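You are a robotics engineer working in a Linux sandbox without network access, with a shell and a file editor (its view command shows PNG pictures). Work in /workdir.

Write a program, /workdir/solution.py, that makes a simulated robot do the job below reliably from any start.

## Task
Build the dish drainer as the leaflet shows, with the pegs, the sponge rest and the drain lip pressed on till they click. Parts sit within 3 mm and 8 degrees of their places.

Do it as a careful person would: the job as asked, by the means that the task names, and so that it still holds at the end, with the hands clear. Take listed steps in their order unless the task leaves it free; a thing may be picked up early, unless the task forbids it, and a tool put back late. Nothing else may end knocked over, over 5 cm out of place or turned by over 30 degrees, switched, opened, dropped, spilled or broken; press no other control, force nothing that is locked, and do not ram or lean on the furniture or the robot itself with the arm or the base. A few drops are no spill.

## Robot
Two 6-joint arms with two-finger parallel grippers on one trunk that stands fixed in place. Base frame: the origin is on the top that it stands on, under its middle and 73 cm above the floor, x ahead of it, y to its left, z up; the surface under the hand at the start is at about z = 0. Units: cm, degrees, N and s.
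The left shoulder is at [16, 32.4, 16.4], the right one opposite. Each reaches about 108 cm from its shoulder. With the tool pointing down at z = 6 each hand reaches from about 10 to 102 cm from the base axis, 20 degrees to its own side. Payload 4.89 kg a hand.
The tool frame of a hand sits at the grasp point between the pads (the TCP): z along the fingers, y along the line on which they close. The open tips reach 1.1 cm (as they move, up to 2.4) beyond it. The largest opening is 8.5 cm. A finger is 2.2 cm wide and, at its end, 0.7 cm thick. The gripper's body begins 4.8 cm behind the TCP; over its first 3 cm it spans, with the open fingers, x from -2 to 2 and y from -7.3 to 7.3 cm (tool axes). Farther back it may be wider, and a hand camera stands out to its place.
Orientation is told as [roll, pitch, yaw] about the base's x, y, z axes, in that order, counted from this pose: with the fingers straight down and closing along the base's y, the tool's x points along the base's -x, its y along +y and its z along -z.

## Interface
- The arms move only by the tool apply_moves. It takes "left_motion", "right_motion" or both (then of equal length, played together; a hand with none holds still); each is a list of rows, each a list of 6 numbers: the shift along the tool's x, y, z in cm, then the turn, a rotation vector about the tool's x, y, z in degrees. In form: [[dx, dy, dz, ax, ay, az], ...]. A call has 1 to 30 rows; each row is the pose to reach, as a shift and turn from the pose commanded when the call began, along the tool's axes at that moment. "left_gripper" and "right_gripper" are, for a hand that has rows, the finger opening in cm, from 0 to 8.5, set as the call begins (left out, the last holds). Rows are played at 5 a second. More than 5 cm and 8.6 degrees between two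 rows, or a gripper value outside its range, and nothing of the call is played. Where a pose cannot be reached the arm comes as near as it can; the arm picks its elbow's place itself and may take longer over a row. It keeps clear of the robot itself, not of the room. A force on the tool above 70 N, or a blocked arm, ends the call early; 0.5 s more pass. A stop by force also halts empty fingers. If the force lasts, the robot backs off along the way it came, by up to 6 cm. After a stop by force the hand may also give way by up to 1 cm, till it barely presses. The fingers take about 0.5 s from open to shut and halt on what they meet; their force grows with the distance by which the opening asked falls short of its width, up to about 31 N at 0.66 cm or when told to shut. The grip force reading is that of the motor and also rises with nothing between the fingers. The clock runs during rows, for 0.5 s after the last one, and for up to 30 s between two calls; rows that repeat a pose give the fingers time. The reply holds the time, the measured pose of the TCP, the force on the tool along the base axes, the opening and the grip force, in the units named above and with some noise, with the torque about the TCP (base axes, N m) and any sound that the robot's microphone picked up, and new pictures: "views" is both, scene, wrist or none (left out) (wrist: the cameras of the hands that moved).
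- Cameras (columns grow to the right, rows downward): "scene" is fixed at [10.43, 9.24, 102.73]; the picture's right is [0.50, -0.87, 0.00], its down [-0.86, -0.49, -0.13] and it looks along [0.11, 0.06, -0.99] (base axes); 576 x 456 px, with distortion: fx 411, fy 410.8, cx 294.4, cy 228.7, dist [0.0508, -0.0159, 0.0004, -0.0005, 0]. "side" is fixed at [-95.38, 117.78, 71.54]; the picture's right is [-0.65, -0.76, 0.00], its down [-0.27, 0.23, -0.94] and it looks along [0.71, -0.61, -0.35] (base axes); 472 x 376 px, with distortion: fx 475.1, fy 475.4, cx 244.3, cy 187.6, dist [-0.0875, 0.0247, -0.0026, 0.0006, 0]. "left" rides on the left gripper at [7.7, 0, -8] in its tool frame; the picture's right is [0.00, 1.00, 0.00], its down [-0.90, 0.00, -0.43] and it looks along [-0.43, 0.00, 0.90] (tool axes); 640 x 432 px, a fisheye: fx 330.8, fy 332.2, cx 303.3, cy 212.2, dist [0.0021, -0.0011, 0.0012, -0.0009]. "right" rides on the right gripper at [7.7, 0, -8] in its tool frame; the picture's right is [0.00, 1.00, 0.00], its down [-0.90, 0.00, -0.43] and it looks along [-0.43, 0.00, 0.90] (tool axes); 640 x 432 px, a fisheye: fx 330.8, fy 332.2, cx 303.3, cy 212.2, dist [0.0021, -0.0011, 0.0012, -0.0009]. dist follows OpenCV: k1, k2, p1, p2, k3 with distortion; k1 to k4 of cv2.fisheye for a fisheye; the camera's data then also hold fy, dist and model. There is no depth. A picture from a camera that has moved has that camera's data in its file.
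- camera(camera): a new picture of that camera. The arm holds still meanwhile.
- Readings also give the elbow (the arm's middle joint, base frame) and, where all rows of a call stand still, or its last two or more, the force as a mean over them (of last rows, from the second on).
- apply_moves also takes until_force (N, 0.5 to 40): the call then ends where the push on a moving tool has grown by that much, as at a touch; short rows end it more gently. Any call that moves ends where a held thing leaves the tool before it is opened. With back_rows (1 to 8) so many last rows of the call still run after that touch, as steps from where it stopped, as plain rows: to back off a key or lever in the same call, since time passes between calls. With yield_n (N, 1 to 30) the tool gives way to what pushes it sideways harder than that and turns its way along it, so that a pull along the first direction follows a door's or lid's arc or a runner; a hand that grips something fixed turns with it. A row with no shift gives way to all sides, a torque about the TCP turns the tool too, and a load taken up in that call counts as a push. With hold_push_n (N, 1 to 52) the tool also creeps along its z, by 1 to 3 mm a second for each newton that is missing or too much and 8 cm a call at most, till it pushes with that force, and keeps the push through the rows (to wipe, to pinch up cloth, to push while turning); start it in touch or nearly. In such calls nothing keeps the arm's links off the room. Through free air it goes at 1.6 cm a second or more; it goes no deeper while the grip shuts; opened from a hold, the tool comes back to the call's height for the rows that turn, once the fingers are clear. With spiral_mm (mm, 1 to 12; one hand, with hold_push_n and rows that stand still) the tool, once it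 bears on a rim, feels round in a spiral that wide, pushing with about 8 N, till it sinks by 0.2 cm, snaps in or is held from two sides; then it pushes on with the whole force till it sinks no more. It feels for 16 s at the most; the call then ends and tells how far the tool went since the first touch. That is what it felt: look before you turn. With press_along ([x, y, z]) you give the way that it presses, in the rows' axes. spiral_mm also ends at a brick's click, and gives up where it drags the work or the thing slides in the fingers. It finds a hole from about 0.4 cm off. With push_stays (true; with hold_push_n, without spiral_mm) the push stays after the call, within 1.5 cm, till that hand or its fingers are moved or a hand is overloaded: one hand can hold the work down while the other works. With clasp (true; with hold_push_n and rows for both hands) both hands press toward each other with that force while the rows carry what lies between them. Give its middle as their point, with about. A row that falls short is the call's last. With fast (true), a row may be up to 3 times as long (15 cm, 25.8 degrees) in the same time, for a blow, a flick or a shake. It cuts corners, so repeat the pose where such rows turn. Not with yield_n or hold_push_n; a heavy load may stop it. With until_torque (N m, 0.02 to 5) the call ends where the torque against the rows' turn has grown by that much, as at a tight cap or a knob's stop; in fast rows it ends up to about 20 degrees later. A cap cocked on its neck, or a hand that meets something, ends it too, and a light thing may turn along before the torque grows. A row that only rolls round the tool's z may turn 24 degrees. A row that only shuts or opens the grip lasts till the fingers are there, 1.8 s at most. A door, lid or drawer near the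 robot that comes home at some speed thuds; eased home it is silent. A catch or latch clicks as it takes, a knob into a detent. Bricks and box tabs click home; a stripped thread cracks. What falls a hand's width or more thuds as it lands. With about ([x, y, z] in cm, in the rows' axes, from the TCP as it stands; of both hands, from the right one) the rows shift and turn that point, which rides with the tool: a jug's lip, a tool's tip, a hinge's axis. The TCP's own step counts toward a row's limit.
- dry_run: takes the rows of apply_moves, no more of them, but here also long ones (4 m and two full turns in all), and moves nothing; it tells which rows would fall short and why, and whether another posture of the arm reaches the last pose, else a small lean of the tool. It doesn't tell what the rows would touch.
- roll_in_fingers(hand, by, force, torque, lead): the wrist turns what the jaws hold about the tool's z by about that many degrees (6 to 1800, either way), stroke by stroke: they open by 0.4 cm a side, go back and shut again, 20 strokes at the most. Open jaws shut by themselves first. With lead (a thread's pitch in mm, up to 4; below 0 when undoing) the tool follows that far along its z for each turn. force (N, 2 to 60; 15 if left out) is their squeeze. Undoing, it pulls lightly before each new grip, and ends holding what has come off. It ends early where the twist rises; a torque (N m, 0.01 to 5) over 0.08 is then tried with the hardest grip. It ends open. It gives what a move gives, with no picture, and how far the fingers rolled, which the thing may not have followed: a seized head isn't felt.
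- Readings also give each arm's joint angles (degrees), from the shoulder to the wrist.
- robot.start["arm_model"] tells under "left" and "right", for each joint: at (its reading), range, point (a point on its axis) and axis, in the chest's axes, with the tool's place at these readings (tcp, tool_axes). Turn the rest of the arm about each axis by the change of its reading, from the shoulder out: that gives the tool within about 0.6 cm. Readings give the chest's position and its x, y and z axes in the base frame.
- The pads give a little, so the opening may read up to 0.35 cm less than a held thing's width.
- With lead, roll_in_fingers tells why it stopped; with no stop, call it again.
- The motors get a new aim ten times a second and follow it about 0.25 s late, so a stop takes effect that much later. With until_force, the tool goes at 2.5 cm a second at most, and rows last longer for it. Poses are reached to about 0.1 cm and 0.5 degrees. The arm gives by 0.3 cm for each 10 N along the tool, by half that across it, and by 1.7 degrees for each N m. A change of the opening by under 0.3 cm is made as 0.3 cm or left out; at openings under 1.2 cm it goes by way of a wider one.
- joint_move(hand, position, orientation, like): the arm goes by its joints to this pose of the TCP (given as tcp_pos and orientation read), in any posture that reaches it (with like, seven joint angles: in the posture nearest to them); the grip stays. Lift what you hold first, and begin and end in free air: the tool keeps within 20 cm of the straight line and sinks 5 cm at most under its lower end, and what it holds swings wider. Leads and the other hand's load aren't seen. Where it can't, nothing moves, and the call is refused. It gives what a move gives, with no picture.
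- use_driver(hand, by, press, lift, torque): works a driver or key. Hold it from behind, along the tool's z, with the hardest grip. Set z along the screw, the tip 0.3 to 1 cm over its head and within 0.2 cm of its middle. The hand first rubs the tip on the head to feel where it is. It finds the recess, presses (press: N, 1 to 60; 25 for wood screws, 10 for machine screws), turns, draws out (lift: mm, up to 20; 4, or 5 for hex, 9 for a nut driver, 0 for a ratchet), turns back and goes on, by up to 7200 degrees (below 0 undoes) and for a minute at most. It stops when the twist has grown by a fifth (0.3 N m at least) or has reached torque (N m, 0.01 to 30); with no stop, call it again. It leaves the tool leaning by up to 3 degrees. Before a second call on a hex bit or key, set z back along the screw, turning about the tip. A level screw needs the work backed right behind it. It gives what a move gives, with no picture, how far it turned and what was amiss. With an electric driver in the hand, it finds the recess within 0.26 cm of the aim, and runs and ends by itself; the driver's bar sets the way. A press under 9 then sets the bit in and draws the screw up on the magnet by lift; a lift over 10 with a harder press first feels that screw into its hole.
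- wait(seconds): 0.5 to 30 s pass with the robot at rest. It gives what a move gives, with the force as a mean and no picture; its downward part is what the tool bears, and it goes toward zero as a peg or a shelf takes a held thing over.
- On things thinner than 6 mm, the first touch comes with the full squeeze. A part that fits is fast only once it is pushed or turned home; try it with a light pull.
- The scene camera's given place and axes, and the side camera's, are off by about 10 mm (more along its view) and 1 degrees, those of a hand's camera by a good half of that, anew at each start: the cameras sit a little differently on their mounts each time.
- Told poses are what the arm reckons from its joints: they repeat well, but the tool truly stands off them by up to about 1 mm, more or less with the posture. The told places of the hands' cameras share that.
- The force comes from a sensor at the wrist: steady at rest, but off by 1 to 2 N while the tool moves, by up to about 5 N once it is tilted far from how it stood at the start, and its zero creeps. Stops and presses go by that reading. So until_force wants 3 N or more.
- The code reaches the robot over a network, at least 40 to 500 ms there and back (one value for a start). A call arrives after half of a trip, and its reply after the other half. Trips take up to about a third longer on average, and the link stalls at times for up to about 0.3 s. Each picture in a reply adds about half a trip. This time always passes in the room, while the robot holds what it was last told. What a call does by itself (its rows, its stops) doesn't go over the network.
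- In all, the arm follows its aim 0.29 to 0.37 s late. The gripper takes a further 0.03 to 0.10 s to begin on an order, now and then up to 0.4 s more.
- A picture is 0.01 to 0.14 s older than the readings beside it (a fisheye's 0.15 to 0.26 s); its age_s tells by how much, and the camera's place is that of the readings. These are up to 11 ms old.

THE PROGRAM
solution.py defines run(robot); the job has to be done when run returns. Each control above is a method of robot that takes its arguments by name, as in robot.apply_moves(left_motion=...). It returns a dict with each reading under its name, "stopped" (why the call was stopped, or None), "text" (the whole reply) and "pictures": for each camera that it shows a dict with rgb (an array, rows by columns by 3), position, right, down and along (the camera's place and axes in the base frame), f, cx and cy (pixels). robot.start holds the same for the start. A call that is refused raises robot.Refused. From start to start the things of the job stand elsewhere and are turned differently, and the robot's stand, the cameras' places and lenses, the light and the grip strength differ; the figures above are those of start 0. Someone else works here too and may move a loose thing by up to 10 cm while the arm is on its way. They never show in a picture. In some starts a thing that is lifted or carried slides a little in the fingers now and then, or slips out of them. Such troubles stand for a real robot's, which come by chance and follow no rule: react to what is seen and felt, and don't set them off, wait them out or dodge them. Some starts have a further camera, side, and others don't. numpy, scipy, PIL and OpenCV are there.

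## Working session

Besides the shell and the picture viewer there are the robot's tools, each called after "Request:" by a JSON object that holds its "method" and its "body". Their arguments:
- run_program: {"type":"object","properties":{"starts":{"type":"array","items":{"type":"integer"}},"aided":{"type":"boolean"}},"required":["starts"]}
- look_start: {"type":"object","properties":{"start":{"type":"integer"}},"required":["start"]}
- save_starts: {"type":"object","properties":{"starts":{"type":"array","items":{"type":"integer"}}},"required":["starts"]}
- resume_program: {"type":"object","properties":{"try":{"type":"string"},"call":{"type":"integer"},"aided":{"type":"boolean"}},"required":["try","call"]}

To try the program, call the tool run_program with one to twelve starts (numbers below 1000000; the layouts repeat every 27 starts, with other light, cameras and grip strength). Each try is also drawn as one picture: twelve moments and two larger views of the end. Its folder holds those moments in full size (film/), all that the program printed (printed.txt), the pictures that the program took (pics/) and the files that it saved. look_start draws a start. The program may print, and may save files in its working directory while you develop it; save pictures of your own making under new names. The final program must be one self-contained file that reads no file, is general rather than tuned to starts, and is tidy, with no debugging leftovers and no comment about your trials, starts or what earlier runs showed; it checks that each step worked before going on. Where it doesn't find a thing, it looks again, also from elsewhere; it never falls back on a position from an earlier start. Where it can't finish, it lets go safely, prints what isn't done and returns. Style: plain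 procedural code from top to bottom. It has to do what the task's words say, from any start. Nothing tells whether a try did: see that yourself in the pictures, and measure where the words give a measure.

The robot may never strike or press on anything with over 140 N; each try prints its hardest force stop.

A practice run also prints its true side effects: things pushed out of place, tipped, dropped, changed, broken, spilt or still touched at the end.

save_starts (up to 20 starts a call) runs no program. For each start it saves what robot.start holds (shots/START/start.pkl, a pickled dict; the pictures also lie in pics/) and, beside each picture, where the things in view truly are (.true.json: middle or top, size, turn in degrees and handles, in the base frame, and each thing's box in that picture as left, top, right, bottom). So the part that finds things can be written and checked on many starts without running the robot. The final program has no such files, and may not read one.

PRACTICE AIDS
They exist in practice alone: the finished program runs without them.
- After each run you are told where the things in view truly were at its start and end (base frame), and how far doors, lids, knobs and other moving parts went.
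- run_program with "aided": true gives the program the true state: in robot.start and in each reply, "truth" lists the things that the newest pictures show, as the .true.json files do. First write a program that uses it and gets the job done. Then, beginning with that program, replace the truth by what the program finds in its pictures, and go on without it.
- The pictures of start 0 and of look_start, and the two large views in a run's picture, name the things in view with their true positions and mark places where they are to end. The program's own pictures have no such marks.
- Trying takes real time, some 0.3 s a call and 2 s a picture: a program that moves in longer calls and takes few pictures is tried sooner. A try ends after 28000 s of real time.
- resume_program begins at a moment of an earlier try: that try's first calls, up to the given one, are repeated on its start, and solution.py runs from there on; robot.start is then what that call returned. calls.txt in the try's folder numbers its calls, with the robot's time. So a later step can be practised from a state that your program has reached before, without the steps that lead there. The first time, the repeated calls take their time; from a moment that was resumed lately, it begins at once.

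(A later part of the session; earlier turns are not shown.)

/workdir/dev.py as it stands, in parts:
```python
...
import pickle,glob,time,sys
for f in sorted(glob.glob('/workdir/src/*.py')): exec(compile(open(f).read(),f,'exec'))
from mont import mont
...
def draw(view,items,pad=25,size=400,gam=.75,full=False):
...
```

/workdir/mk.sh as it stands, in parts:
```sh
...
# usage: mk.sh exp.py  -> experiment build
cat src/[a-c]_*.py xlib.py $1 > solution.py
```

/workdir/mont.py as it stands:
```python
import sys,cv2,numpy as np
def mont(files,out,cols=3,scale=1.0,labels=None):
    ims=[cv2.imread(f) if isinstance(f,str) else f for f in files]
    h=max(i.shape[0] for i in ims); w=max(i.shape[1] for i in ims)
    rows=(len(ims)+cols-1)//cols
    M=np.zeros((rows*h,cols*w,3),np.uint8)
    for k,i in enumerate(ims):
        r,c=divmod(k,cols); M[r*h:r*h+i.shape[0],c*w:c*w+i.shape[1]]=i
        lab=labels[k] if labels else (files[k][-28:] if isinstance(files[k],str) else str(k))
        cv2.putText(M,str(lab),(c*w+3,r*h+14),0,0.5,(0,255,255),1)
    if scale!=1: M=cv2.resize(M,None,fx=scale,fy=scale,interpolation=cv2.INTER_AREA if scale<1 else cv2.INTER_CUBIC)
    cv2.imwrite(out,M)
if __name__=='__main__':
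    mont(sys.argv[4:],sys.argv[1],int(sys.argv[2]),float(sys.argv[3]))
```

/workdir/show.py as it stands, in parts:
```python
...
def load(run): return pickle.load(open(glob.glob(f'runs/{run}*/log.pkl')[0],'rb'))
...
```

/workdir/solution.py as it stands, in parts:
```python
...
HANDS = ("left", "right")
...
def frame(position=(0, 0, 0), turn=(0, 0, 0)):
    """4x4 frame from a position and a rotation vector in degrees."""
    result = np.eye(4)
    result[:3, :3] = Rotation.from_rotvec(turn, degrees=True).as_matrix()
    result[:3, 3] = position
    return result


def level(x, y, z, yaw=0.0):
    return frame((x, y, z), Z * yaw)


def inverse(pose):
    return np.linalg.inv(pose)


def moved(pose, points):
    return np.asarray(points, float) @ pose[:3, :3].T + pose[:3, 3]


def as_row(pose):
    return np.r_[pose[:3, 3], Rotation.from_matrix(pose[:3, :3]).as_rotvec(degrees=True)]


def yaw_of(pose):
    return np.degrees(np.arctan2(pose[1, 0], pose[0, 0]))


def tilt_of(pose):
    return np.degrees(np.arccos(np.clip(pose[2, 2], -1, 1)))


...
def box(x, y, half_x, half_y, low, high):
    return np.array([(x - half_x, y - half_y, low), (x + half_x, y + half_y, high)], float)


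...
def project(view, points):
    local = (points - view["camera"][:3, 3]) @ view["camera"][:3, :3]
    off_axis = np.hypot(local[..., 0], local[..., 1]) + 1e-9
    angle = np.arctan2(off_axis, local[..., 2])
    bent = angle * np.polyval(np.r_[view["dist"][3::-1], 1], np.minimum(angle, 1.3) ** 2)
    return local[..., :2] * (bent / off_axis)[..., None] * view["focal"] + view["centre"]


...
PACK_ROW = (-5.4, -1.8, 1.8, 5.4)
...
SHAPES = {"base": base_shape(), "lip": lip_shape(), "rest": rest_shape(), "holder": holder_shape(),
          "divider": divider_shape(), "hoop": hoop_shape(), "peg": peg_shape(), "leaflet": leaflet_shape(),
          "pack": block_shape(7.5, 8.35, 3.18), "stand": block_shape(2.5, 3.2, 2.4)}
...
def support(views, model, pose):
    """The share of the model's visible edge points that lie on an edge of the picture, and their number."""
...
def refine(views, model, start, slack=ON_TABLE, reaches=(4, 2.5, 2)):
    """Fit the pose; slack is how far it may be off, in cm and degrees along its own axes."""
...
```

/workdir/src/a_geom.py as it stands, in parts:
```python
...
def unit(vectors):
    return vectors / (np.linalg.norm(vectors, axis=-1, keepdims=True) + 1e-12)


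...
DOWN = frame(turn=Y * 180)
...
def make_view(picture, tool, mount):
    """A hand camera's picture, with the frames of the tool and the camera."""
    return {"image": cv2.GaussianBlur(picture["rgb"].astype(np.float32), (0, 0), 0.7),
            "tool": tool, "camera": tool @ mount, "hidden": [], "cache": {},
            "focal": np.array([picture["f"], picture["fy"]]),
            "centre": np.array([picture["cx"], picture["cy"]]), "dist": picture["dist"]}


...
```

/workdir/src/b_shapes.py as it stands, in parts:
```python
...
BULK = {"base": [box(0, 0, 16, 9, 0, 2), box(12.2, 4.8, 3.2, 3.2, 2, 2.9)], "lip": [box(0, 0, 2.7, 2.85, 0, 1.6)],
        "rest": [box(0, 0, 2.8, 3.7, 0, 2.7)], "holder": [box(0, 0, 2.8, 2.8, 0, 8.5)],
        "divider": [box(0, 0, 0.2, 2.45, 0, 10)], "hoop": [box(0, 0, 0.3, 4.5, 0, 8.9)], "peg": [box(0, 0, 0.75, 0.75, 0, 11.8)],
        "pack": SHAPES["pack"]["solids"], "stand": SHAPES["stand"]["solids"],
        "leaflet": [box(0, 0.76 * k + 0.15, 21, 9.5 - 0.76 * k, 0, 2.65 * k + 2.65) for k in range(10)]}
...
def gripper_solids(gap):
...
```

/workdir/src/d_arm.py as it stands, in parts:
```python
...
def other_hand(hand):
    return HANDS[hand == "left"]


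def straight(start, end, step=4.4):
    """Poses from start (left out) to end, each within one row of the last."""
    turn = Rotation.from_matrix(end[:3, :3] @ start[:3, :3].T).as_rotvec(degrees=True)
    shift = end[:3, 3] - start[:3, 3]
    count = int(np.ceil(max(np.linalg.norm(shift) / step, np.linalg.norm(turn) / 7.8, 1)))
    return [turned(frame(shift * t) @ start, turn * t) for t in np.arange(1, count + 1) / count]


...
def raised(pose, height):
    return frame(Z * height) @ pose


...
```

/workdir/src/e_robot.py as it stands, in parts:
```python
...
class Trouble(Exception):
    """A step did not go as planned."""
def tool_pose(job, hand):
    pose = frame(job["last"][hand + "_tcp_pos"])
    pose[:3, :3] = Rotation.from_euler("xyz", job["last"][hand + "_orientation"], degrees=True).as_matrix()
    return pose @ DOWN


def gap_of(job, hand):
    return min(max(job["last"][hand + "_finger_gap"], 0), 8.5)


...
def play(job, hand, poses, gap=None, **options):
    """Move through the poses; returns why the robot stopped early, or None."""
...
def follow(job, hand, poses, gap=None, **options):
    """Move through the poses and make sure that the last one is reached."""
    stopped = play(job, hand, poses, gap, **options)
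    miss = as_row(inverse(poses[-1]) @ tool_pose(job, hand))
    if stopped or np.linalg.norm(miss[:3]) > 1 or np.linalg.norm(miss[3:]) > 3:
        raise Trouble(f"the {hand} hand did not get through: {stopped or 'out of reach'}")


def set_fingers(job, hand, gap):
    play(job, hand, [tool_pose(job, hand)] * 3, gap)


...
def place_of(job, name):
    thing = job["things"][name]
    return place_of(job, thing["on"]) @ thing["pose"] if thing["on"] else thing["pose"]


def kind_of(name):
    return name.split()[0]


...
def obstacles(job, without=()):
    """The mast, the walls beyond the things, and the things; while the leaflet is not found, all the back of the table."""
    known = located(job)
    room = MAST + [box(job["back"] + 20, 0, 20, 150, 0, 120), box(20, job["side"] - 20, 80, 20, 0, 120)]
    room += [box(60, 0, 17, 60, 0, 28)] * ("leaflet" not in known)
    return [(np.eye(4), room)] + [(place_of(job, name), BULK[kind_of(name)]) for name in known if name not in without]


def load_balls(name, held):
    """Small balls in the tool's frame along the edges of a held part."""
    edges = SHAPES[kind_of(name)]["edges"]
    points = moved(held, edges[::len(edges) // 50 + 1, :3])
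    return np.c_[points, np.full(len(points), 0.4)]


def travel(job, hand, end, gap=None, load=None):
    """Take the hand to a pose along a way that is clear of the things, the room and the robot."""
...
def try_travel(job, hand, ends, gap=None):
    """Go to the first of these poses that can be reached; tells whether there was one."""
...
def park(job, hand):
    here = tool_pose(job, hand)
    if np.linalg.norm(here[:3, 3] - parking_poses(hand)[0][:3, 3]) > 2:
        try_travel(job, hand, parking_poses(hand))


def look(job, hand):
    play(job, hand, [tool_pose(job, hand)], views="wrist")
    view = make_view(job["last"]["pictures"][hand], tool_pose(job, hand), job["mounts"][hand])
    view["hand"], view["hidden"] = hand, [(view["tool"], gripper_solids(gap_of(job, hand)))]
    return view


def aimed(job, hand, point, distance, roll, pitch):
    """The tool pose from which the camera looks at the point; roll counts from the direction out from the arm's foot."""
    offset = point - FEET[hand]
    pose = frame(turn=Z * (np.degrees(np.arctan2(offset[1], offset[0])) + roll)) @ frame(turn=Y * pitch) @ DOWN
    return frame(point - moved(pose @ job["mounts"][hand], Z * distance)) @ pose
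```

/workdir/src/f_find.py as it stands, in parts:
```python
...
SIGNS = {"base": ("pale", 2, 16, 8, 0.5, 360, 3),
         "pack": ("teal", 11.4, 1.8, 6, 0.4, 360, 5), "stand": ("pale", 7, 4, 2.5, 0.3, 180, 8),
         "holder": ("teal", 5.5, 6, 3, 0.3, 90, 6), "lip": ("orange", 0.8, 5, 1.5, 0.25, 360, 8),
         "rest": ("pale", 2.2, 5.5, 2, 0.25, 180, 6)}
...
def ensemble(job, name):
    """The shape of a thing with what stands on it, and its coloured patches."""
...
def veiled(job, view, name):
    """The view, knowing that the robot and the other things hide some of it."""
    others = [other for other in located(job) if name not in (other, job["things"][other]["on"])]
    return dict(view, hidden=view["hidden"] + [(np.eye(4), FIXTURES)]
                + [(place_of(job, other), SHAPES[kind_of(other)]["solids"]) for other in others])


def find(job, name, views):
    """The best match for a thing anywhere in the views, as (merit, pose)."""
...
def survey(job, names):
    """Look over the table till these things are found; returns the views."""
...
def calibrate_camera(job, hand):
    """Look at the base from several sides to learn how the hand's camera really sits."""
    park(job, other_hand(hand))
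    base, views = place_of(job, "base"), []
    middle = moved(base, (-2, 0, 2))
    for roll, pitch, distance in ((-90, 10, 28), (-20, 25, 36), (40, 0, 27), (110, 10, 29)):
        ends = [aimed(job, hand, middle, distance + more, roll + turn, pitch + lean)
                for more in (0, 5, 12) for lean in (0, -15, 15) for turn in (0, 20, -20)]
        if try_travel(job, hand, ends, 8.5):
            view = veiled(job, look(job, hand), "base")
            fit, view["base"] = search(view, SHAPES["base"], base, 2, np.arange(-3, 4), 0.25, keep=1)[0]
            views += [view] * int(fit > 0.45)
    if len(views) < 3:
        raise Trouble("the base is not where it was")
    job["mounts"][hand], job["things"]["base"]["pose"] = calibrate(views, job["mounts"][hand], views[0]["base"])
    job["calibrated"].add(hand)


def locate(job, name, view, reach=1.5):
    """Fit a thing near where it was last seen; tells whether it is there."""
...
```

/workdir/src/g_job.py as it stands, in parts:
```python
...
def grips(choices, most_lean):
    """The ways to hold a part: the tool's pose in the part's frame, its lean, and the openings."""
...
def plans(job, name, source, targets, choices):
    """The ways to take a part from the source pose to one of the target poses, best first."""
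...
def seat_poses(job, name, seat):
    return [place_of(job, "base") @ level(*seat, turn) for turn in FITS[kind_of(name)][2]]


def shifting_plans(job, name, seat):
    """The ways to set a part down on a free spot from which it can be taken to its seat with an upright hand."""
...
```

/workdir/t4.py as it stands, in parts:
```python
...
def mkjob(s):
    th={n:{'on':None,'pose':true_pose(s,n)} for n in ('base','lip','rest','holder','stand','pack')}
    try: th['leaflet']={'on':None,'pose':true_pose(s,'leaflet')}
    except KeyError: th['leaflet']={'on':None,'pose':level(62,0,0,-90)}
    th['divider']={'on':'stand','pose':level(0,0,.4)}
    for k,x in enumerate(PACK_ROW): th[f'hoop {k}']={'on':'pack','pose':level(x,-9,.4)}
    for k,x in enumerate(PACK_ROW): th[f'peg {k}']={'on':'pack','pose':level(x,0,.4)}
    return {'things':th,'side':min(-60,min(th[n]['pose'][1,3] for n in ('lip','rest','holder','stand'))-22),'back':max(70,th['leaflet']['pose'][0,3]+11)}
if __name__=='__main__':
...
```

View /workdir/v/a.png

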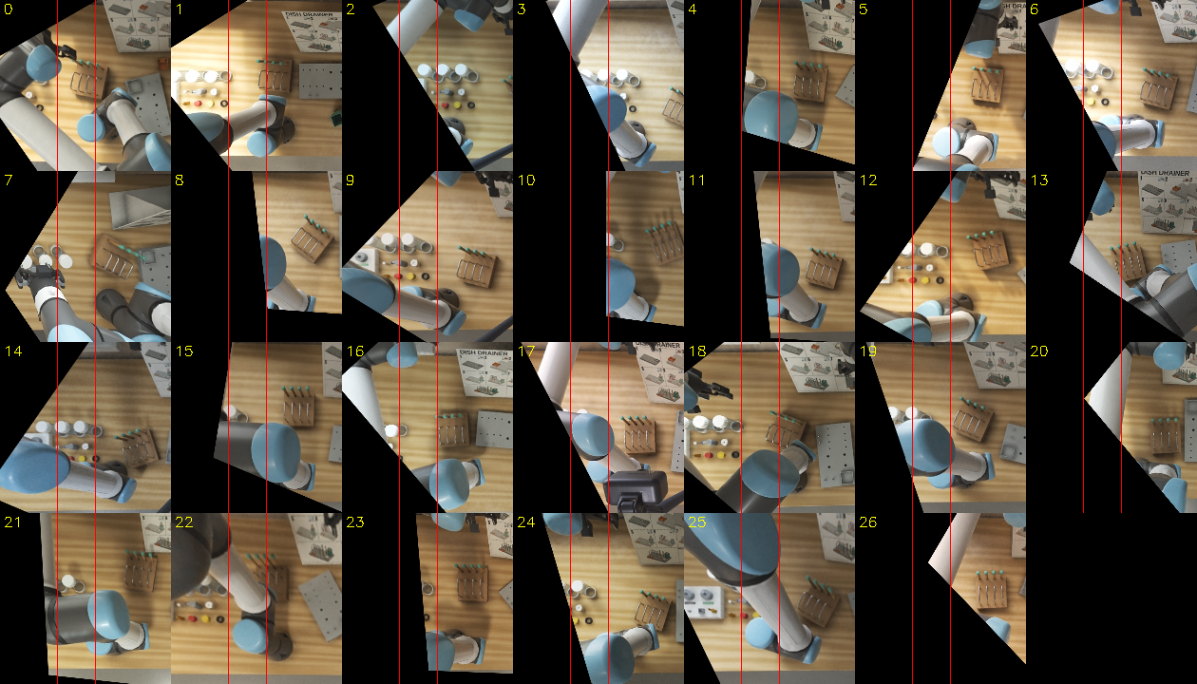

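```bash
cd /workdir && python - <<'E'
import re
p='src/e_robot.py'; s=open(p).read()
s=s.replace('''    """The mast, the walls beyond the things, and the things; while the leaflet is not found, all the back of the table."""
''','''    """The mast, the walls and the clutter beyond the kit, and the things; while the leaflet is not found, all the back of the table."""
''')
s=s.replace('''    room += [box(60, 0, 17, 60, 0, 28)] * ("leaflet" not in known)
''','''    room += [box(36, job["clutter"] + 30, 11, 30, 0, 15)] + [box(60, 0, 17, 60, 0, 28)] * ("leaflet" not in known)
''')
open(p,'w').write(s)
p='t4.py'; s=open(p).read()
s=s.replace("'back':max(","'clutter':th['pack']['pose'][1,3]+21,'back':max(")
open(p,'w').write(s)
E
cat > src/h_steps.py <<'E'


# ---------------------------------------------------------------- doing a step

IN_HAND = np.array([0.2, 0.05, 0.2, 1, 3, 0.5])


def carrier_of(job, name):
    return job["things"][name]["on"] or name


def lowered(job, hand, goal, force=4):
    """Go down to the pose slowly; tells whether something was touched on the way."""
    return bool(play(job, hand, straight(tool_pose(job, hand), goal, 1.0) + [goal] * 2, until_force=force))


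def rise(job, hand, height, gap=None):
    end = raised(tool_pose(job, hand), height)
    play(job, hand, straight(tool_pose(job, hand), end, 1.5) + [end], gap)


def pressing(job, hand, force, rows=8, **options):
    """Push straight down with this force."""
    tool = tool_pose(job, hand)
    return play(job, hand, [tool] * rows, hold_push_n=force, press_along=(-tool[2, :3]).tolist(), **options)


def prepare(job, plan):
    """Get the other arm out of the way."""
    other = other_hand(plan["hand"])
    if np.linalg.norm(tool_pose(job, other)[:3, 3] - plan["parked"][:3, 3]) > 2:
        park(job, plan["hand"])
        travel(job, other, plan["parked"])


def pick(job, name, plan):
    """Take the part and lift it clear; returns its pose in the tool's frame."""
    hand, carrier = plan["hand"], carrier_of(job, name)
    travel(job, hand, raised(place_of(job, name) @ plan["pose"], HOVER), plan["open"])
    if not locate(job, carrier, look(job, hand)):
        raise Trouble(f"the {carrier} is not where it was")
    grip = place_of(job, name) @ plan["pose"]
    above = raised(grip, 3)
    follow(job, hand, straight(tool_pose(job, hand), raised(grip, HOVER - 1)) + [above] * 2)
    if lowered(job, hand, grip, 6):
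        rise(job, hand, HOVER)
        raise Trouble(f"the fingers met something on the way to the {name}")
    set_fingers(job, hand, 0)
    if abs(gap_of(job, hand) + 0.1 - plan["width"]) > 0.3:
        set_fingers(job, hand, plan["open"])
        rise(job, hand, HOVER)
        raise Trouble(f"the grip on the {name} failed")
    held = inverse(tool_pose(job, hand)) @ place_of(job, name)
    lift = 1.5 + max([solid[1, 2] for solid in BULK[carrier] if carrier != name] + [0])
    job["things"][name] = {"on": None, "pose": None}
    rise(job, hand, lift)
    return held


def measure_held(job, name, view, held):
    """The part's pose in the fingers as the picture shows it, or None if it is not there."""
    tool, model = view["tool"], SHAPES[kind_of(name)]
    in_tool = dict(model, edges=model["edges"])
    slack = np.r_[np.abs(held[:3, :3].T) @ IN_HAND[:3], np.abs(held[:3, :3].T) @ IN_HAND[3:]]
    pose = refine([view], in_tool, tool @ held, slack, (6, 4, 2.5, 2))
    return inverse(tool) @ pose if support([view], model, pose)[0] > 0.3 else None


def align(job, name, hand, held, seat, height):
    """Bring the held part level over its seat, looking till nothing is left to correct; returns its pose in the fingers."""
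    for _ in range(4):
        view = look(job, hand)
        held = measure_held(job, name, view, held)
        if held is None:
            raise Trouble(f"the {name} is not in the fingers as it was")
        view["hidden"].append((view["tool"] @ held, SHAPES[kind_of(name)]["solids"]))
        if not locate(job, "base", view):
            raise Trouble("the base is not where it was")
        goal = raised(place_of(job, "base") @ seat, height)
        miss = as_row(inverse(goal) @ view["tool"] @ held)
        if np.abs(miss[:2]).max() < 0.15 and np.abs(miss[3:]).max() < 0.8:
            break
        end = goal @ inverse(held)
        follow(job, hand, straight(view["tool"], end, 1.0) + [end] * 2)
    return held


def insert(job, name, plan, held, seat):
    """Carry the part to its seat, feel it in and press it home."""
    hand, (depth, force, _) = plan["hand"], FITS[kind_of(name)]
    travel(job, hand, raised(place_of(job, "base") @ seat, depth + 1.2) @ inverse(held), load=load_balls(name, held))
    held = align(job, name, hand, held, seat, depth + 0.6)
    target = place_of(job, "base") @ seat

    def shifted(height):
        tool = tool_pose(job, hand)
        return frame(target[:3, 3] + Z * height - (tool @ held)[:3, 3]) @ tool

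    def left_to_go():
        return (tool_pose(job, hand) @ held)[2, 3] - target[2, 3]

    job["heard"] = ""
    follow(job, hand, [shifted(depth + 0.3)] * 2)
    lowered(job, hand, shifted(-0.5))
    if left_to_go() > depth - 0.35:
        pressing(job, hand, max(force, 10), 3, spiral_mm=3)
    pressing(job, hand, force)
    set_fingers(job, hand, plan["open"])
    job["things"][name] = {"on": "base", "pose": seat}
    rise(job, hand, HOVER)
    look(job, hand)


def shift(job, name, seat):
    """Set the part down on a spot from which it can be taken to its seat."""
    found = shifting_plans(job, name, seat)
    if not found:
        raise Trouble(f"no way to take the {name}")
    plan, hand = found[0], found[0]["hand"]
    prepare(job, plan)
    held = pick(job, name, plan)
    travel(job, hand, raised(plan["target"], 1.5) @ inverse(held), load=load_balls(name, held))
    lowered(job, hand, raised(plan["target"], -0.5) @ inverse(held))
    job["things"][name]["pose"] = plan["target"]
    set_fingers(job, hand, plan["open"])
    rise(job, hand, HOVER)


def inspect_holder(job):
    pose = place_of(job, "holder")
    for hand in sorted(HANDS, key=lambda hand: np.linalg.norm(pose[:3, 3] - FEET[hand]))[:1]:
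        park(job, other_hand(hand))
        out = pose[:3, 3] - FEET[hand]
        first = (yaw_of(pose) - np.degrees(np.arctan2(out[1], out[0])) + 45) % 90 - 45
        for quarter in (0, 1):
            ends = [aimed(job, hand, pose[:3, 3] + Z * 7, distance, first + 90 * quarter + turn, pitch)
                    for distance in (17, 20, 24) for pitch in (5, -5) for turn in (0, -180)]
            if try_travel(job, hand, ends, 8.5):
                locate(job, "holder", look(job, hand))


def assemble(job, name, spot):
    kind = kind_of(name)
    if kind == "holder":
        inspect_holder(job)
    for _ in range(2):
        found = plans(job, name, place_of(job, name), seat_poses(job, name, spot), grips(GRIPS[kind], 20 if kind in SHIFTING_GRIPS else 40))
        if found or kind not in SHIFTING_GRIPS:
            break
        shift(job, name, spot)
    if not found:
        raise Trouble(f"no way to take the {name}")
    plan = found[0]
    seat = inverse(place_of(job, "base")) @ plan["target"]
    prepare(job, plan)
    insert(job, name, plan, pick(job, name, plan), seat)


# ---------------------------------------------------------------- the job

LOOSE = ("base", "leaflet", "pack", "stand", "holder", "rest", "lip")


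def begin(robot):
    job = {"robot": robot, "last": robot.start, "heard": "", "mounts": {}, "calibrated": set(),
           "side": -60, "back": 70, "clutter": 25, "things": {name: {"on": None, "pose": None} for name in LOOSE}}
    job["things"]["divider"] = {"on": "stand", "pose": level(0, 0, 0.4)}
    for number, x in enumerate(PACK_ROW, 1):
        job["things"][f"hoop {number}"] = {"on": "pack", "pose": level(x, -9, 0.4)}
        job["things"][f"peg {number}"] = {"on": "pack", "pose": level(x, 0, 0.4)}
    for hand in HANDS:
        picture, camera = robot.start["pictures"][hand], np.eye(4)
        camera[:3] = np.array([picture[key] for key in ("right", "down", "along", "position")], float).T
        job["mounts"][hand] = inverse(tool_pose(job, hand)) @ frame(camera[:3, 3], as_row(camera)[3:])
    return job


def take_stock(job):
    """Find everything, learn how the cameras sit, and correct the places with that."""
    views = survey(job, LOOSE)
    job["side"] = min([-60] + [place_of(job, name)[1, 3] - 22 for name in LOOSE])
    job["back"] = max(70, place_of(job, "leaflet")[0, 3] + 11)
    job["clutter"] = place_of(job, "pack")[1, 3] + 21
    for hand in sorted(HANDS, key=lambda hand: hand != views[-1]["hand"]):
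        calibrate_camera(job, hand)
    for view in views:
        view["camera"] = view["tool"] @ job["mounts"][view["hand"]]
    for name in LOOSE[2:]:
        views.sort(key=lambda view: np.linalg.norm(project(view, place_of(job, name)[:3, 3]) - view["centre"]))
        any(locate(job, name, view, 2) for view in views[:3])


def build(job):
    for kind in FITS:
        spots = sorted(SEATS[kind], key=lambda spot: -min(np.linalg.norm(moved(place_of(job, "base"), spot) - foot) for foot in FEET.values()))
        for name, spot in zip([name for name in job["things"] if kind_of(name) == kind], spots):
            if job["things"][name]["on"] != "base":
                assemble(job, name, spot)


def run(robot):
    job = begin(robot)
    take_stock(job)
    build(job)
    for hand in HANDS:
        park(job, hand)
E
cat > tail.py <<'E'


# ================================================================ DEVELOPMENT TAIL
import pickle, time, base64, traceback, copy
np.set_printoptions(precision=2, suppress=True, linewidth=190)
DEV = {"log": [], "calls": 0, "states": [], "stack": [], "job": None}
STATE = None
def P(*a): print(f"[{DEV['calls']:3d} {DEV['job']['last']['time_s'] if DEV['job'] else 0:6.1f}]", *a)
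class Counting:
    def __init__(s, r): s.r = r; s.start = r.start; s.Refused = r.Refused
    def __getattr__(s, n):
        f = getattr(s.r, n)
        def g(**k):
            DEV["calls"] += 1
            r = f(**k)
            if "truth" in r and r["truth"]: DEV["truth"] = r["truth"]
            if n == "apply_moves":
                h = "left" if "left_motion" in k else "right"
                opts = {a: b for a, b in k.items() if not a.endswith("_motion") and a not in ("views", "press_along")}
                if r["stopped"] or r.get("heard") or "reach" in r["text"] or set(opts) - {h + "_gripper"} or opts.get(h + "_gripper") == 0:
                    P("   ", h[0], opts, "p", r[h + "_tcp_pos"], "F", r.get(h + "_mean force", r[h + "_wrist_force"]), "gap", r[h + "_finger_gap"], "|", (r["stopped"] or "")[:170], "heard " + str(r["heard"]) if r.get("heard") else "", "OUT-OF-REACH" if "out of reach" in r["text"] else "")
            return r
        return g
def snap(job): return copy.deepcopy({k: v for k, v in job.items() if k not in ("robot", "last")})
def wrap(name, before=None, after=None):
    if name not in globals(): return
    f = globals()[name]
    def g(*a, **k):
        if before: before(*a, **k)
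        DEV["stack"].append(name)
        try: r = f(*a, **k)
        except Trouble as e:
            if not hasattr(e, "told"): e.told = 1; P("TROUBLE in", name, e)
            raise
        finally: DEV["stack"].pop()
        if after: after(r, *a, **k)
        return r
    globals()[name] = g
def flat(p): return None if p is None else np.r_[p[:3, 3], yaw_of(p), tilt_of(p)]
def after_look(v, job, hand):
    pic = job["last"]["pictures"][hand]
    DEV["log"].append(dict(call=DEV["calls"], tag="/".join(DEV["stack"][-2:]) + " " + DEV.get("part", ""), cam=hand, pic={k: x for k, x in pic.items() if k != "rgb"}, mount=job["mounts"][hand], last={k: x for k, x in job["last"].items() if k not in ("pictures", "text")}, state=snap(job)))
    v["entry"] = DEV["log"][-1]
def before_assemble(job, name, *a):
    DEV["part"] = name; DEV["states"].append((DEV["calls"], name, snap(job))); P("=====", name, "cpu %.0f" % time.process_time())
def after_held(r, job, name, view, held, *a):
    view["entry"].update(held0=held, held=r, name=name)
    P("  held", None if r is None else (as_row(r @ inverse(held)), "tip", r[:3, 3] - held[:3, 3], "sup %.2f %d" % support([view], SHAPES[kind_of(name)], view["tool"] @ r)))
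def before_locate(job, name, *a): DEV["was"] = job["things"][name]["pose"]
def after_locate(r, job, name, view, *a):
    now = job["things"][name]["pose"]; view["entry"].setdefault("located", {})[name] = now
    P("  locate", name, r, flat(now), "moved", as_row(inverse(DEV["was"]) @ now)[[0, 1, 5]], "sup %.2f %d" % support([veiled(job, view, name)], ensemble(job, name)[0], now))
wrap("look", after=after_look)
wrap("assemble", before_assemble)
wrap("measure_held", after=after_held)
wrap("locate", before_locate, after_locate)
wrap("find", after=lambda r, job, name, views: P("  find", name, "%.2f" % r[0], flat(r[1])))
wrap("find_leaflet", after=lambda r, views: P("  find leaflet %.2f" % r[0], flat(r[1])))
wrap("calibrate_camera", after=lambda r, job, hand: P("  mount", hand, as_row(job["mounts"][hand]), "base", flat(place_of(job, "base"))))
wrap("pick", lambda job, name, plan: P("  pick", name, plan["hand"], "lean", plan["lean"], "w", plan["width"], "cost %.1f" % plan["cost"]))
for n in ("insert", "align", "shift", "travel", "follow", "survey", "inspect_holder", "verify"): wrap(n)
exec(open_extra) if (open_extra := globals().get("EXTRA")) else None
_begin = begin
def begin(robot):
    if STATE:
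        job = pickle.loads(base64.b64decode(STATE)); job.update(robot=robot, last=robot.start); globals()["take_stock"] = lambda job: None
    else: job = _begin(robot)
    DEV["job"] = job; return job
_run = run
def run(robot):
    try: _run(Counting(robot))
    except Exception: print(traceback.format_exc()[-1500:])
    finally:
        P("END cpu %.0f" % time.process_time())
        pickle.dump({"log": DEV["log"], "states": DEV["states"]}, open("log.pkl", "wb"))
E
cat > mk.py <<'E'
"""mk.py            -> dev build;  mk.py RUN PART -> dev build resuming at that part;  mk.py final -> clean build"""
import sys,glob,pickle,base64
src=''.join(open(f).read() for f in sorted(glob.glob('/workdir/src/*.py')))
if sys.argv[1:]!=['final']:
    tail=open('/workdir/tail.py').read()
    if len(sys.argv)>2:
        D=pickle.load(open(glob.glob(f'/workdir/runs/{sys.argv[1]}*/log.pkl')[0],'rb'))
        c,n,st=[s for s in D['states'] if s[1]==sys.argv[2]][int(sys.argv[3]) if len(sys.argv)>3 else 0]
        tail=tail.replace('STATE = None',f'STATE = {base64.b64encode(pickle.dumps(st))!r}; DEV["calls"] = {c}'); print('resume at call',c)
    src+=tail
compile(src,'solution.py','exec'); open('/workdir/solution.py','w').write(src)
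E
python mk.py
```

```text
(no output)
```

Request:
{"method": "run_program", "body": {"starts": [10]}}

```text
start 10: the program ran to its end; ended at 113 s after 34 calls; force stops 0; side effects: none; picture: runs/010_start10/film.png
truly, at the start (base frame, cm): drainer base middle [25.5, -9.3, 1.5], turned -91.0 degrees; plate hoop middle [29.6, 23.9, 4.8], turned -70.0 degrees; plate hoop middle [30.8, 20.5, 4.8], turned -70.0 degrees; plate hoop middle [32.1, 17.2, 4.8], turned -70.0 degrees; plate hoop middle [33.3, 13.8, 4.8], turned -70.0 degrees; cutlery holder middle [43.2, -3.0, 4.3], turned 135.0 degrees; cutlery divider middle [36.3, -31.9, 5.4], turned -87.0 degrees; bottle peg middle [38.0, 27.1, 6.3], turned 110.0 degrees; bottle peg middle [39.3, 23.7, 6.3], turned 110.0 degrees; bottle peg middle [40.5, 20.3, 6.3], turned 110.0 degrees; bottle peg middle [41.8, 16.9, 6.3], turned 110.0 degrees; sponge rest middle [35.2, -44.7, 1.4], turned 49.0 degrees; drain lip middle [50.9, -44.1, 0.8], turned 149.0 degrees; drainer leaflet middle [60.7, -8.4, 13.3], turned -89.0 degrees; slotted block middle [36.3, -31.9, 1.2], turned -87.0 degrees; packing block middle [33.8, 19.8, 1.6], turned -70.0 degrees
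truly, at the end (base frame, cm): drainer base middle [25.5, -9.3, 1.5], turned -91.0 degrees; plate hoop middle [29.6, 23.9, 4.8], turned -70.0 degrees; plate hoop middle [30.8, 20.5, 4.8], turned -70.0 degrees; plate hoop middle [32.1, 17.2, 4.8], turned -70.0 degrees; plate hoop middle [33.3, 13.8, 4.8], turned -70.0 degrees; cutlery holder middle [43.2, -3.0, 4.3], turned 135.0 degrees; cutlery divider middle [36.3, -31.9, 5.4], turned -87.0 degrees; bottle peg middle [38.0, 27.1, 6.3], turned 110.0 degrees; bottle peg middle [39.3, 23.7, 6.3], turned 110.0 degrees; bottle peg middle [40.5, 20.3, 6.3], turned 110.0 degrees; bottle peg middle [41.8, 16.9, 6.3], turned 110.0 degrees; sponge rest middle [35.2, -44.7, 1.4], turned 49.0 degrees; drain lip middle [50.8, -44.1, 0.8], turned 149.0 degrees; slotted block middle [36.3, -31.9, 1.2], turned -87.0 degrees; drainer leaflet middle [60.7, -8.4, 13.3], turned -89.0 degrees
 [-0.09 -0.29 -0.2 ] sup 0.67 190
[ 26   92.0]   locate rest True [ 35.41 -44.78   0.    48.99   0.  ] moved [ 0.26 -0.2   0.98] sup 0.57 124
[ 26   92.0]   locate lip True [ 50.8  -44.14   0.   149.96   0.  ] moved [-0.1  -0.04 -0.2 ] sup 0.74 172
[ 26   92.0] ===== lip cpu 22
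[ 27   98.2]   pick lip right lean 0 w 5.4 cost 3.6
[ 29  105.2]   locate lip True [ 50.83 -44.07   0.   149.1    0.  ] moved [ 0.01 -0.07 -0.86] sup 0.74 154
[ 31  106.7]     r {'until_force': 6} p [50.04, -45.38, 2.5] F [-0.28, -0.25, 0.21] gap 6.92 |   
[ 32  109.0]     r {'right_gripper': 0.0} p [50.06, -45.37, 2.51] F [-0.06, -0.26, 0.77] gap 5.4 |   
[ 34  111.7]     r {} p [50.06, -43.57, 9.6] F [0.0, -0.2, -0.4] gap 0.0 | stopped in row 4 (right hand): the held thing left the tool; the commanded pose is now the measured one  
[ 34  113.2] TROUBLE in follow the right hand did not get through: stopped in row 4 (right hand): the held thing left the tool; the commanded pose is now the measured one
Traceback (most recent call last):
  File "solution.py", line 1159, in run
    try: _run(Counting(robot))
         ~~~~^^^^^^^^^^^^^^^^^
  File "solution.py", line 1086, in run
    build(job)
    ~~~~~^^^^^
  File "solution.py", line 1080, in build
    assemble(job, name, spot)
    ~~~~~~~~^^^^^^^^^^^^^^^^^
  File "solution.py", line 1119, in g
    try: r = f(*a, **k)
             ~^^^^^^^^^
  File "solution.py", line 1038, in assemble
    insert(job, name, plan, pick(job, name, plan), seat)
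    ~~~~~~^^^^^^^^^^^^^^^^^^^^^^^^^^^^^^^^^^^^^^^^^^^^^^
  File "solution.py", line 1119, in g
    try: r = f(*a, **k)
             ~^^^^^^^^^
  File "solution.py", line 973, in insert
    travel(job, hand, raised(place_of(job, "base") @ seat, depth + 1.2) @ inverse(held), load=load_balls(name, held))
    ~~~~~~^^^^^^^^^^^^^^^^^^^^^^^^^^^^^^^^^^^^^^^^^^^^^^^^^^^^^^^^^^^^^^^^^^^^^^^^^^^^^^^^^^^^^^^^^^^^^^^^^^^^^^^^^^^
  File "solution.py", line 1119, in g
    try: r = f(*a, **k)
             ~^^^^^^^^^
  File "solution.py", line 650, in travel
    follow(job, hand, way, gap)
    ~~~~~~^^^^^^^^^^^^^^^^^^^^^
  File "solution.py", line 1119, in g
    try: r = f(*a, **k)
             ~^^^^^^^^^
  File "solution.py", line 597, in follow
    raise Trouble(f"the {hand} hand did not get through: {stopped or 'out of reach'}")
<run_path>.Trouble: the right hand did not get through: stopped in row 4 (right hand): the held thing left the tool; the commanded pose is now the measured one

[ 34  113.2] END cpu 23
```

```bash
cd /workdir && head -40 runs/010_start10/printed.txt | cut -c1-200; cat runs/010_start10/calls.txt | tail -12 | cut -c1-220; cat > show.py <<'E'
import sys
from dev import *
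def load(run):
    d=glob.glob(f'/workdir/runs/{run}*/log.pkl')[0]; D=pickle.load(open(d,'rb'))
    if isinstance(D,list): return D
    fs=[f for f in sorted(glob.glob(d[:-7]+'pics/*.png')) if not os.path.basename(f).startswith('000') and f.endswith(('left.png','right.png'))]
    for l,f in zip(D['log'],fs[-len(D['log']):]): l['file']=f
    return D['log']
def tool_of(last,h):
    T=frame(last[h+'_tcp_pos']); T[:3,:3]=Rotation.from_euler('xyz',last[h+'_orientation'],degrees=True).as_matrix(); return T@DOWN
NOMINAL=frame((7.7,0,-8)); NOMINAL[:3,:3]=unit(np.array([[0,1,0],[-.9023,0,-.4311],[-.4311,0,.9023]])).T
def mk(l,mount=None):
    pic=l['pic'] if 'rgb' in l['pic'] else dict(l['pic'],rgb=cv2.imread(l['file'])[...,::-1])
    v=make_view(pic,tool_of(l['last'],l['cam']),l.get('mount',NOMINAL) if mount is None else mount); v['hand']=l['cam']
    v['hidden']=[(v['tool'],gripper_solids(np.clip(l['last'][l['cam']+'_finger_gap'],0,8.5)))]; return v
def items(l,v):
    job=l['state']; out=[]
    for n,p in l.get('located',{}).items(): out.append((ensemble(job,n)[0],p))
    if l.get('held') is not None: out.append((SHAPES[kind_of(l['name'])],v['tool']@l['held']))
    elif 'held0' in l: out.append((SHAPES[kind_of(l['name'])],v['tool']@l['held0']))
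    return out
if __name__=='__main__':
    L=load(sys.argv[1])
    if len(sys.argv)==2:
        print('; '.join(f"{l['call']} {l['tag']}" for l in L)); sys.exit()
    calls=eval(sys.argv[2]); cols=int(sys.argv[3]); mode=sys.argv[4] if len(sys.argv)>4 else 'full'
    S=[l for l in L if l['call'] in calls]; ims=[]
    for l in S:
        v=mk(l); size=1200//cols
        if mode=='full': ims.append(draw(v,items(l,v),size=size,full=True))
        elif mode=='fit': ims.append(draw(v,items(l,v)[-1:],size=size,pad=35))
        else:
            x0,y0,x1,y1=eval(mode); ims.append(cv2.resize((255*(cv2.imread(l['file'])[y0:y1,x0:x1]/255.)**.7).astype(np.uint8),None,fx=size/(x1-x0),fy=size/(x1-x0),interpolation=cv2.INTER_CUBIC))
    mont(ims,'v/a.png',cols,1,[f"{l['call']} {l['tag']}" for l in S])
E
python show.py 010; python show.py 010 "range(100)" 4
```

```text
[  7   18.1]   find base 0.86 [ 25.27  -9.14   0.   -91.17   0.  ]
[  7   18.1]   find leaflet 0.86 [ 60.64  -8.73   0.   -88.6    0.  ]
[  7   18.1]   find pack 0.59 [ 39.43  22.09   0.   -69.39   0.  ]
[  7   18.1]   find stand 0.63 [ 35.91 -32.01   0.    93.21   0.  ]
[  7   18.1]   find holder 0.64 [43.06 -2.79  0.   44.17  0.  ]
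[  7   18.1]   find rest 0.59 [ 35.08 -44.84   0.    48.01   0.  ]
[  7   18.1]   find lip 0.65 [ 50.7  -44.12   0.   150.16   0.  ]
[ 15   57.6]   mount right [  7.32   0.04  -7.8  -20.12 -19.88  88.46] base [ 25.36  -9.3    0.   -91.46   0.  ]
[ 26   92.0]   mount left [  7.9   -0.37  -8.39 -19.93 -20.13  87.25] base [ 25.41  -9.16   0.   -89.45   0.  ]
[ 26   92.0]   locate pack True [ 40.01  22.04   0.   -70.     0.  ] moved [ 0.24  0.52 -0.61] sup 0.74 614
[ 26   92.0]   locate stand True [ 36.34 -31.86   0.    92.08   0.  ] moved [ 0.13 -0.43 -1.13] sup 0.76 103
[ 26   92.0]   locate holder True [43.19 -3.06  0.   43.97  0.  ] moved [-0.09 -0.29 -0.2 ] sup 0.67 190
[ 26   92.0]   locate rest True [ 35.41 -44.78   0.    48.99   0.  ] moved [ 0.26 -0.2   0.98] sup 0.57 124
[ 26   92.0]   locate lip True [ 50.8  -44.14   0.   149.96   0.  ] moved [-0.1  -0.04 -0.2 ] sup 0.74 172
[ 26   92.0] ===== lip cpu 22
[ 27   98.2]   pick lip right lean 0 w 5.4 cost 3.6
[ 29  105.2]   locate lip True [ 50.83 -44.07   0.   149.1    0.  ] moved [ 0.01 -0.07 -0.86] sup 0.74 154
[ 31  106.7]     r {'until_force': 6} p [50.04, -45.38, 2.5] F [-0.28, -0.25, 0.21] gap 6.92 |   
[ 32  109.0]     r {'right_gripper': 0.0} p [50.06, -45.37, 2.51] F [-0.06, -0.26, 0.77] gap 5.4 |   
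[ 34  111.7]     r {} p [50.06, -43.57, 9.6] F [0.0, -0.2, -0.4] gap 0.0 | stopped in row 4 (right hand): the held thing left the tool; the commanded pose is now the measured one  
[ 34  113.2] TROUBLE in follow the right hand did not get through: stopped in row 4 (right hand): the held thing left the tool; the commanded pose is now the measured one
Traceback (most recent call last):
  File "solution.py", line 1159, in run
    try: _run(Counting(robot))
         ~~~~^^^^^^^^^^^^^^^^^
  File "solution.py", line 1086, in run
    build(job)
    ~~~~~^^^^^
  File "solution.py", line 1080, in build
    assemble(job, name, spot)
    ~~~~~~~~^^^^^^^^^^^^^^^^^
  File "solution.py", line 1119, in g
    try: r = f(*a, **k)
             ~^^^^^^^^^
  File "solution.py", line 1038, in assemble
    insert(job, name, plan, pick(job, name, plan), seat)
    ~~~~~~^^^^^^^^^^^^^^^^^^^^^^^^^^^^^^^^^^^^^^^^^^^^^^
  File "solution.py", line 1119, in g
    try: r = f(*a, **k)
             ~^^^^^^^^^
23 86.3 s apply_moves
24 87.3 s apply_moves
25 91.0 s apply_moves
26 92.0 s apply_moves
27 98.2 s apply_moves
28 104.2 s apply_moves
29 105.2 s apply_moves
30 106.7 s apply_moves
31 109.0 s apply_moves
32 110.5 s apply_moves
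33 111.7 s apply_moves
34 113.2 s apply_moves
3 survey ; 5 survey ; 7 survey ; 9 calibrate_camera ; 11 calibrate_camera ; 13 calibrate_camera ; 15 calibrate_camera ; 20 calibrate_camera ; 22 calibrate_camera ; 24 calibrate_camera ; 26 calibrate_camera ; 29 assemble/pick lip
```

View /workdir/v/a.png

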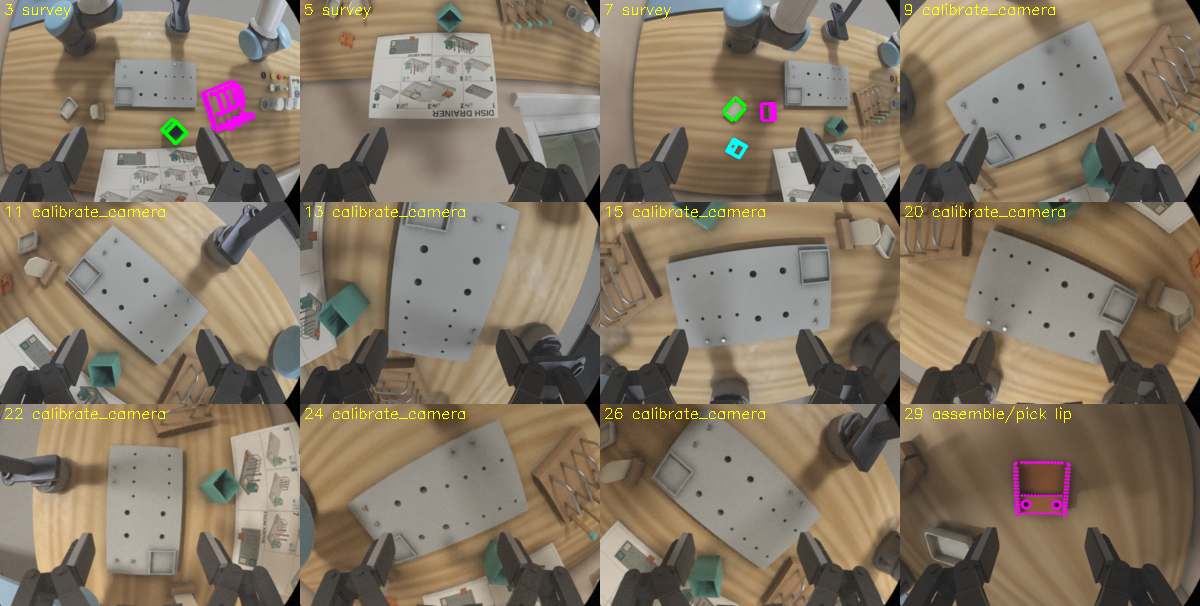

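```bash
cd /workdir && python - <<'E'
p='src/f_find.py'; s=open(p).read()
s=s.replace('''    for roll, pitch, distance in ((-90, 10, 28), (-20, 25, 36), (40, 0, 27), (110, 10, 29)):
        ends = [aimed(job, hand, middle, distance + more, roll + turn, pitch + lean)
''','''    for roll, pitch, distance, aside in ((-90, 10, 28, 9), (-25, 25, 35, -9), (-25, 15, 28, 11), (40, 0, 27, -9), (110, 10, 29, 0)):
        ends = [aimed(job, hand, middle, distance + more, roll + turn, pitch + lean) @ frame(Y * aside)
''')
open(p,'w').write(s)
p='src/h_steps.py'; s=open(p).read()
s=s.replace('''            if job["things"][name]["on"] != "base":
                assemble(job, name, spot)
''','''            for attempt in range(3):
                if job["things"][name]["on"] == "base":
                    break
                try:
                    assemble(job, name, spot)
                except Trouble:
                    recover(job, name)
''')
s=s.replace('''def assemble(job, name, spot):''','''def recover(job, name):
    hand = min(HANDS, key=lambda hand: tool_pose(job, hand)[2, 3])
    if job["things"][name]["pose"] is None:
        where = tool_pose(job, hand)[:3, 3] * (1, 1, 0)
        set_fingers(job, hand, 8.5)
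        rise(job, hand, 6)
        views = []
        for roll in (-45, 45):
            if try_travel(job, hand, [aimed(job, hand, where, distance, roll + turn, pitch) for distance in (30, 36) for turn in (0, 30, -30) for pitch in (15, 0)], 8.5):
                views.append(look(job, hand))
        merit, pose = find(job, name, [veiled(job, view, name) for view in views]) if name in SIGNS else (0, None)
        job["things"][name] = {"on": None, "pose": pose} if merit > 0.4 else {"on": "base", "pose": level(0, 0, -20)}
    else:
        survey(job, [carrier_of(job, name)])


def assemble(job, name, spot):''')
open(p,'w').write(s)
p='tail.py'; s=open(p).read()
s=s.replace('"inspect_holder", "verify")','"inspect_holder", "verify", "recover")')
s=s.replace('''pickle.dump({"log"''','''open("full.txt", "w").write("\\n".join(DEV["lines"])); print("\\n".join(l[:150] for l in DEV["lines"] if "TROUBLE" in l or "END" in l))
        pickle.dump({"log"''')
s=s.replace('''def P(*a): print(f"[{DEV['calls']:3d} {DEV['job']['last']['time_s'] if DEV['job'] else 0:6.1f}]", *a)''','''DEV["lines"] = []
def P(*a): DEV["lines"].append(f"[{DEV['calls']:3d} {DEV['job']['last']['time_s'] if DEV['job'] else 0:6.1f}] " + " ".join(map(str, a)))''')
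s=s.replace('P("TROUBLE in", name, e)','P("TROUBLE", DEV.get("part"), "in", name, e)').replace("[-1500:]","[-700:]")
open(p,'w').write(s)
E
python mk.py
```

```text
(no output)
```

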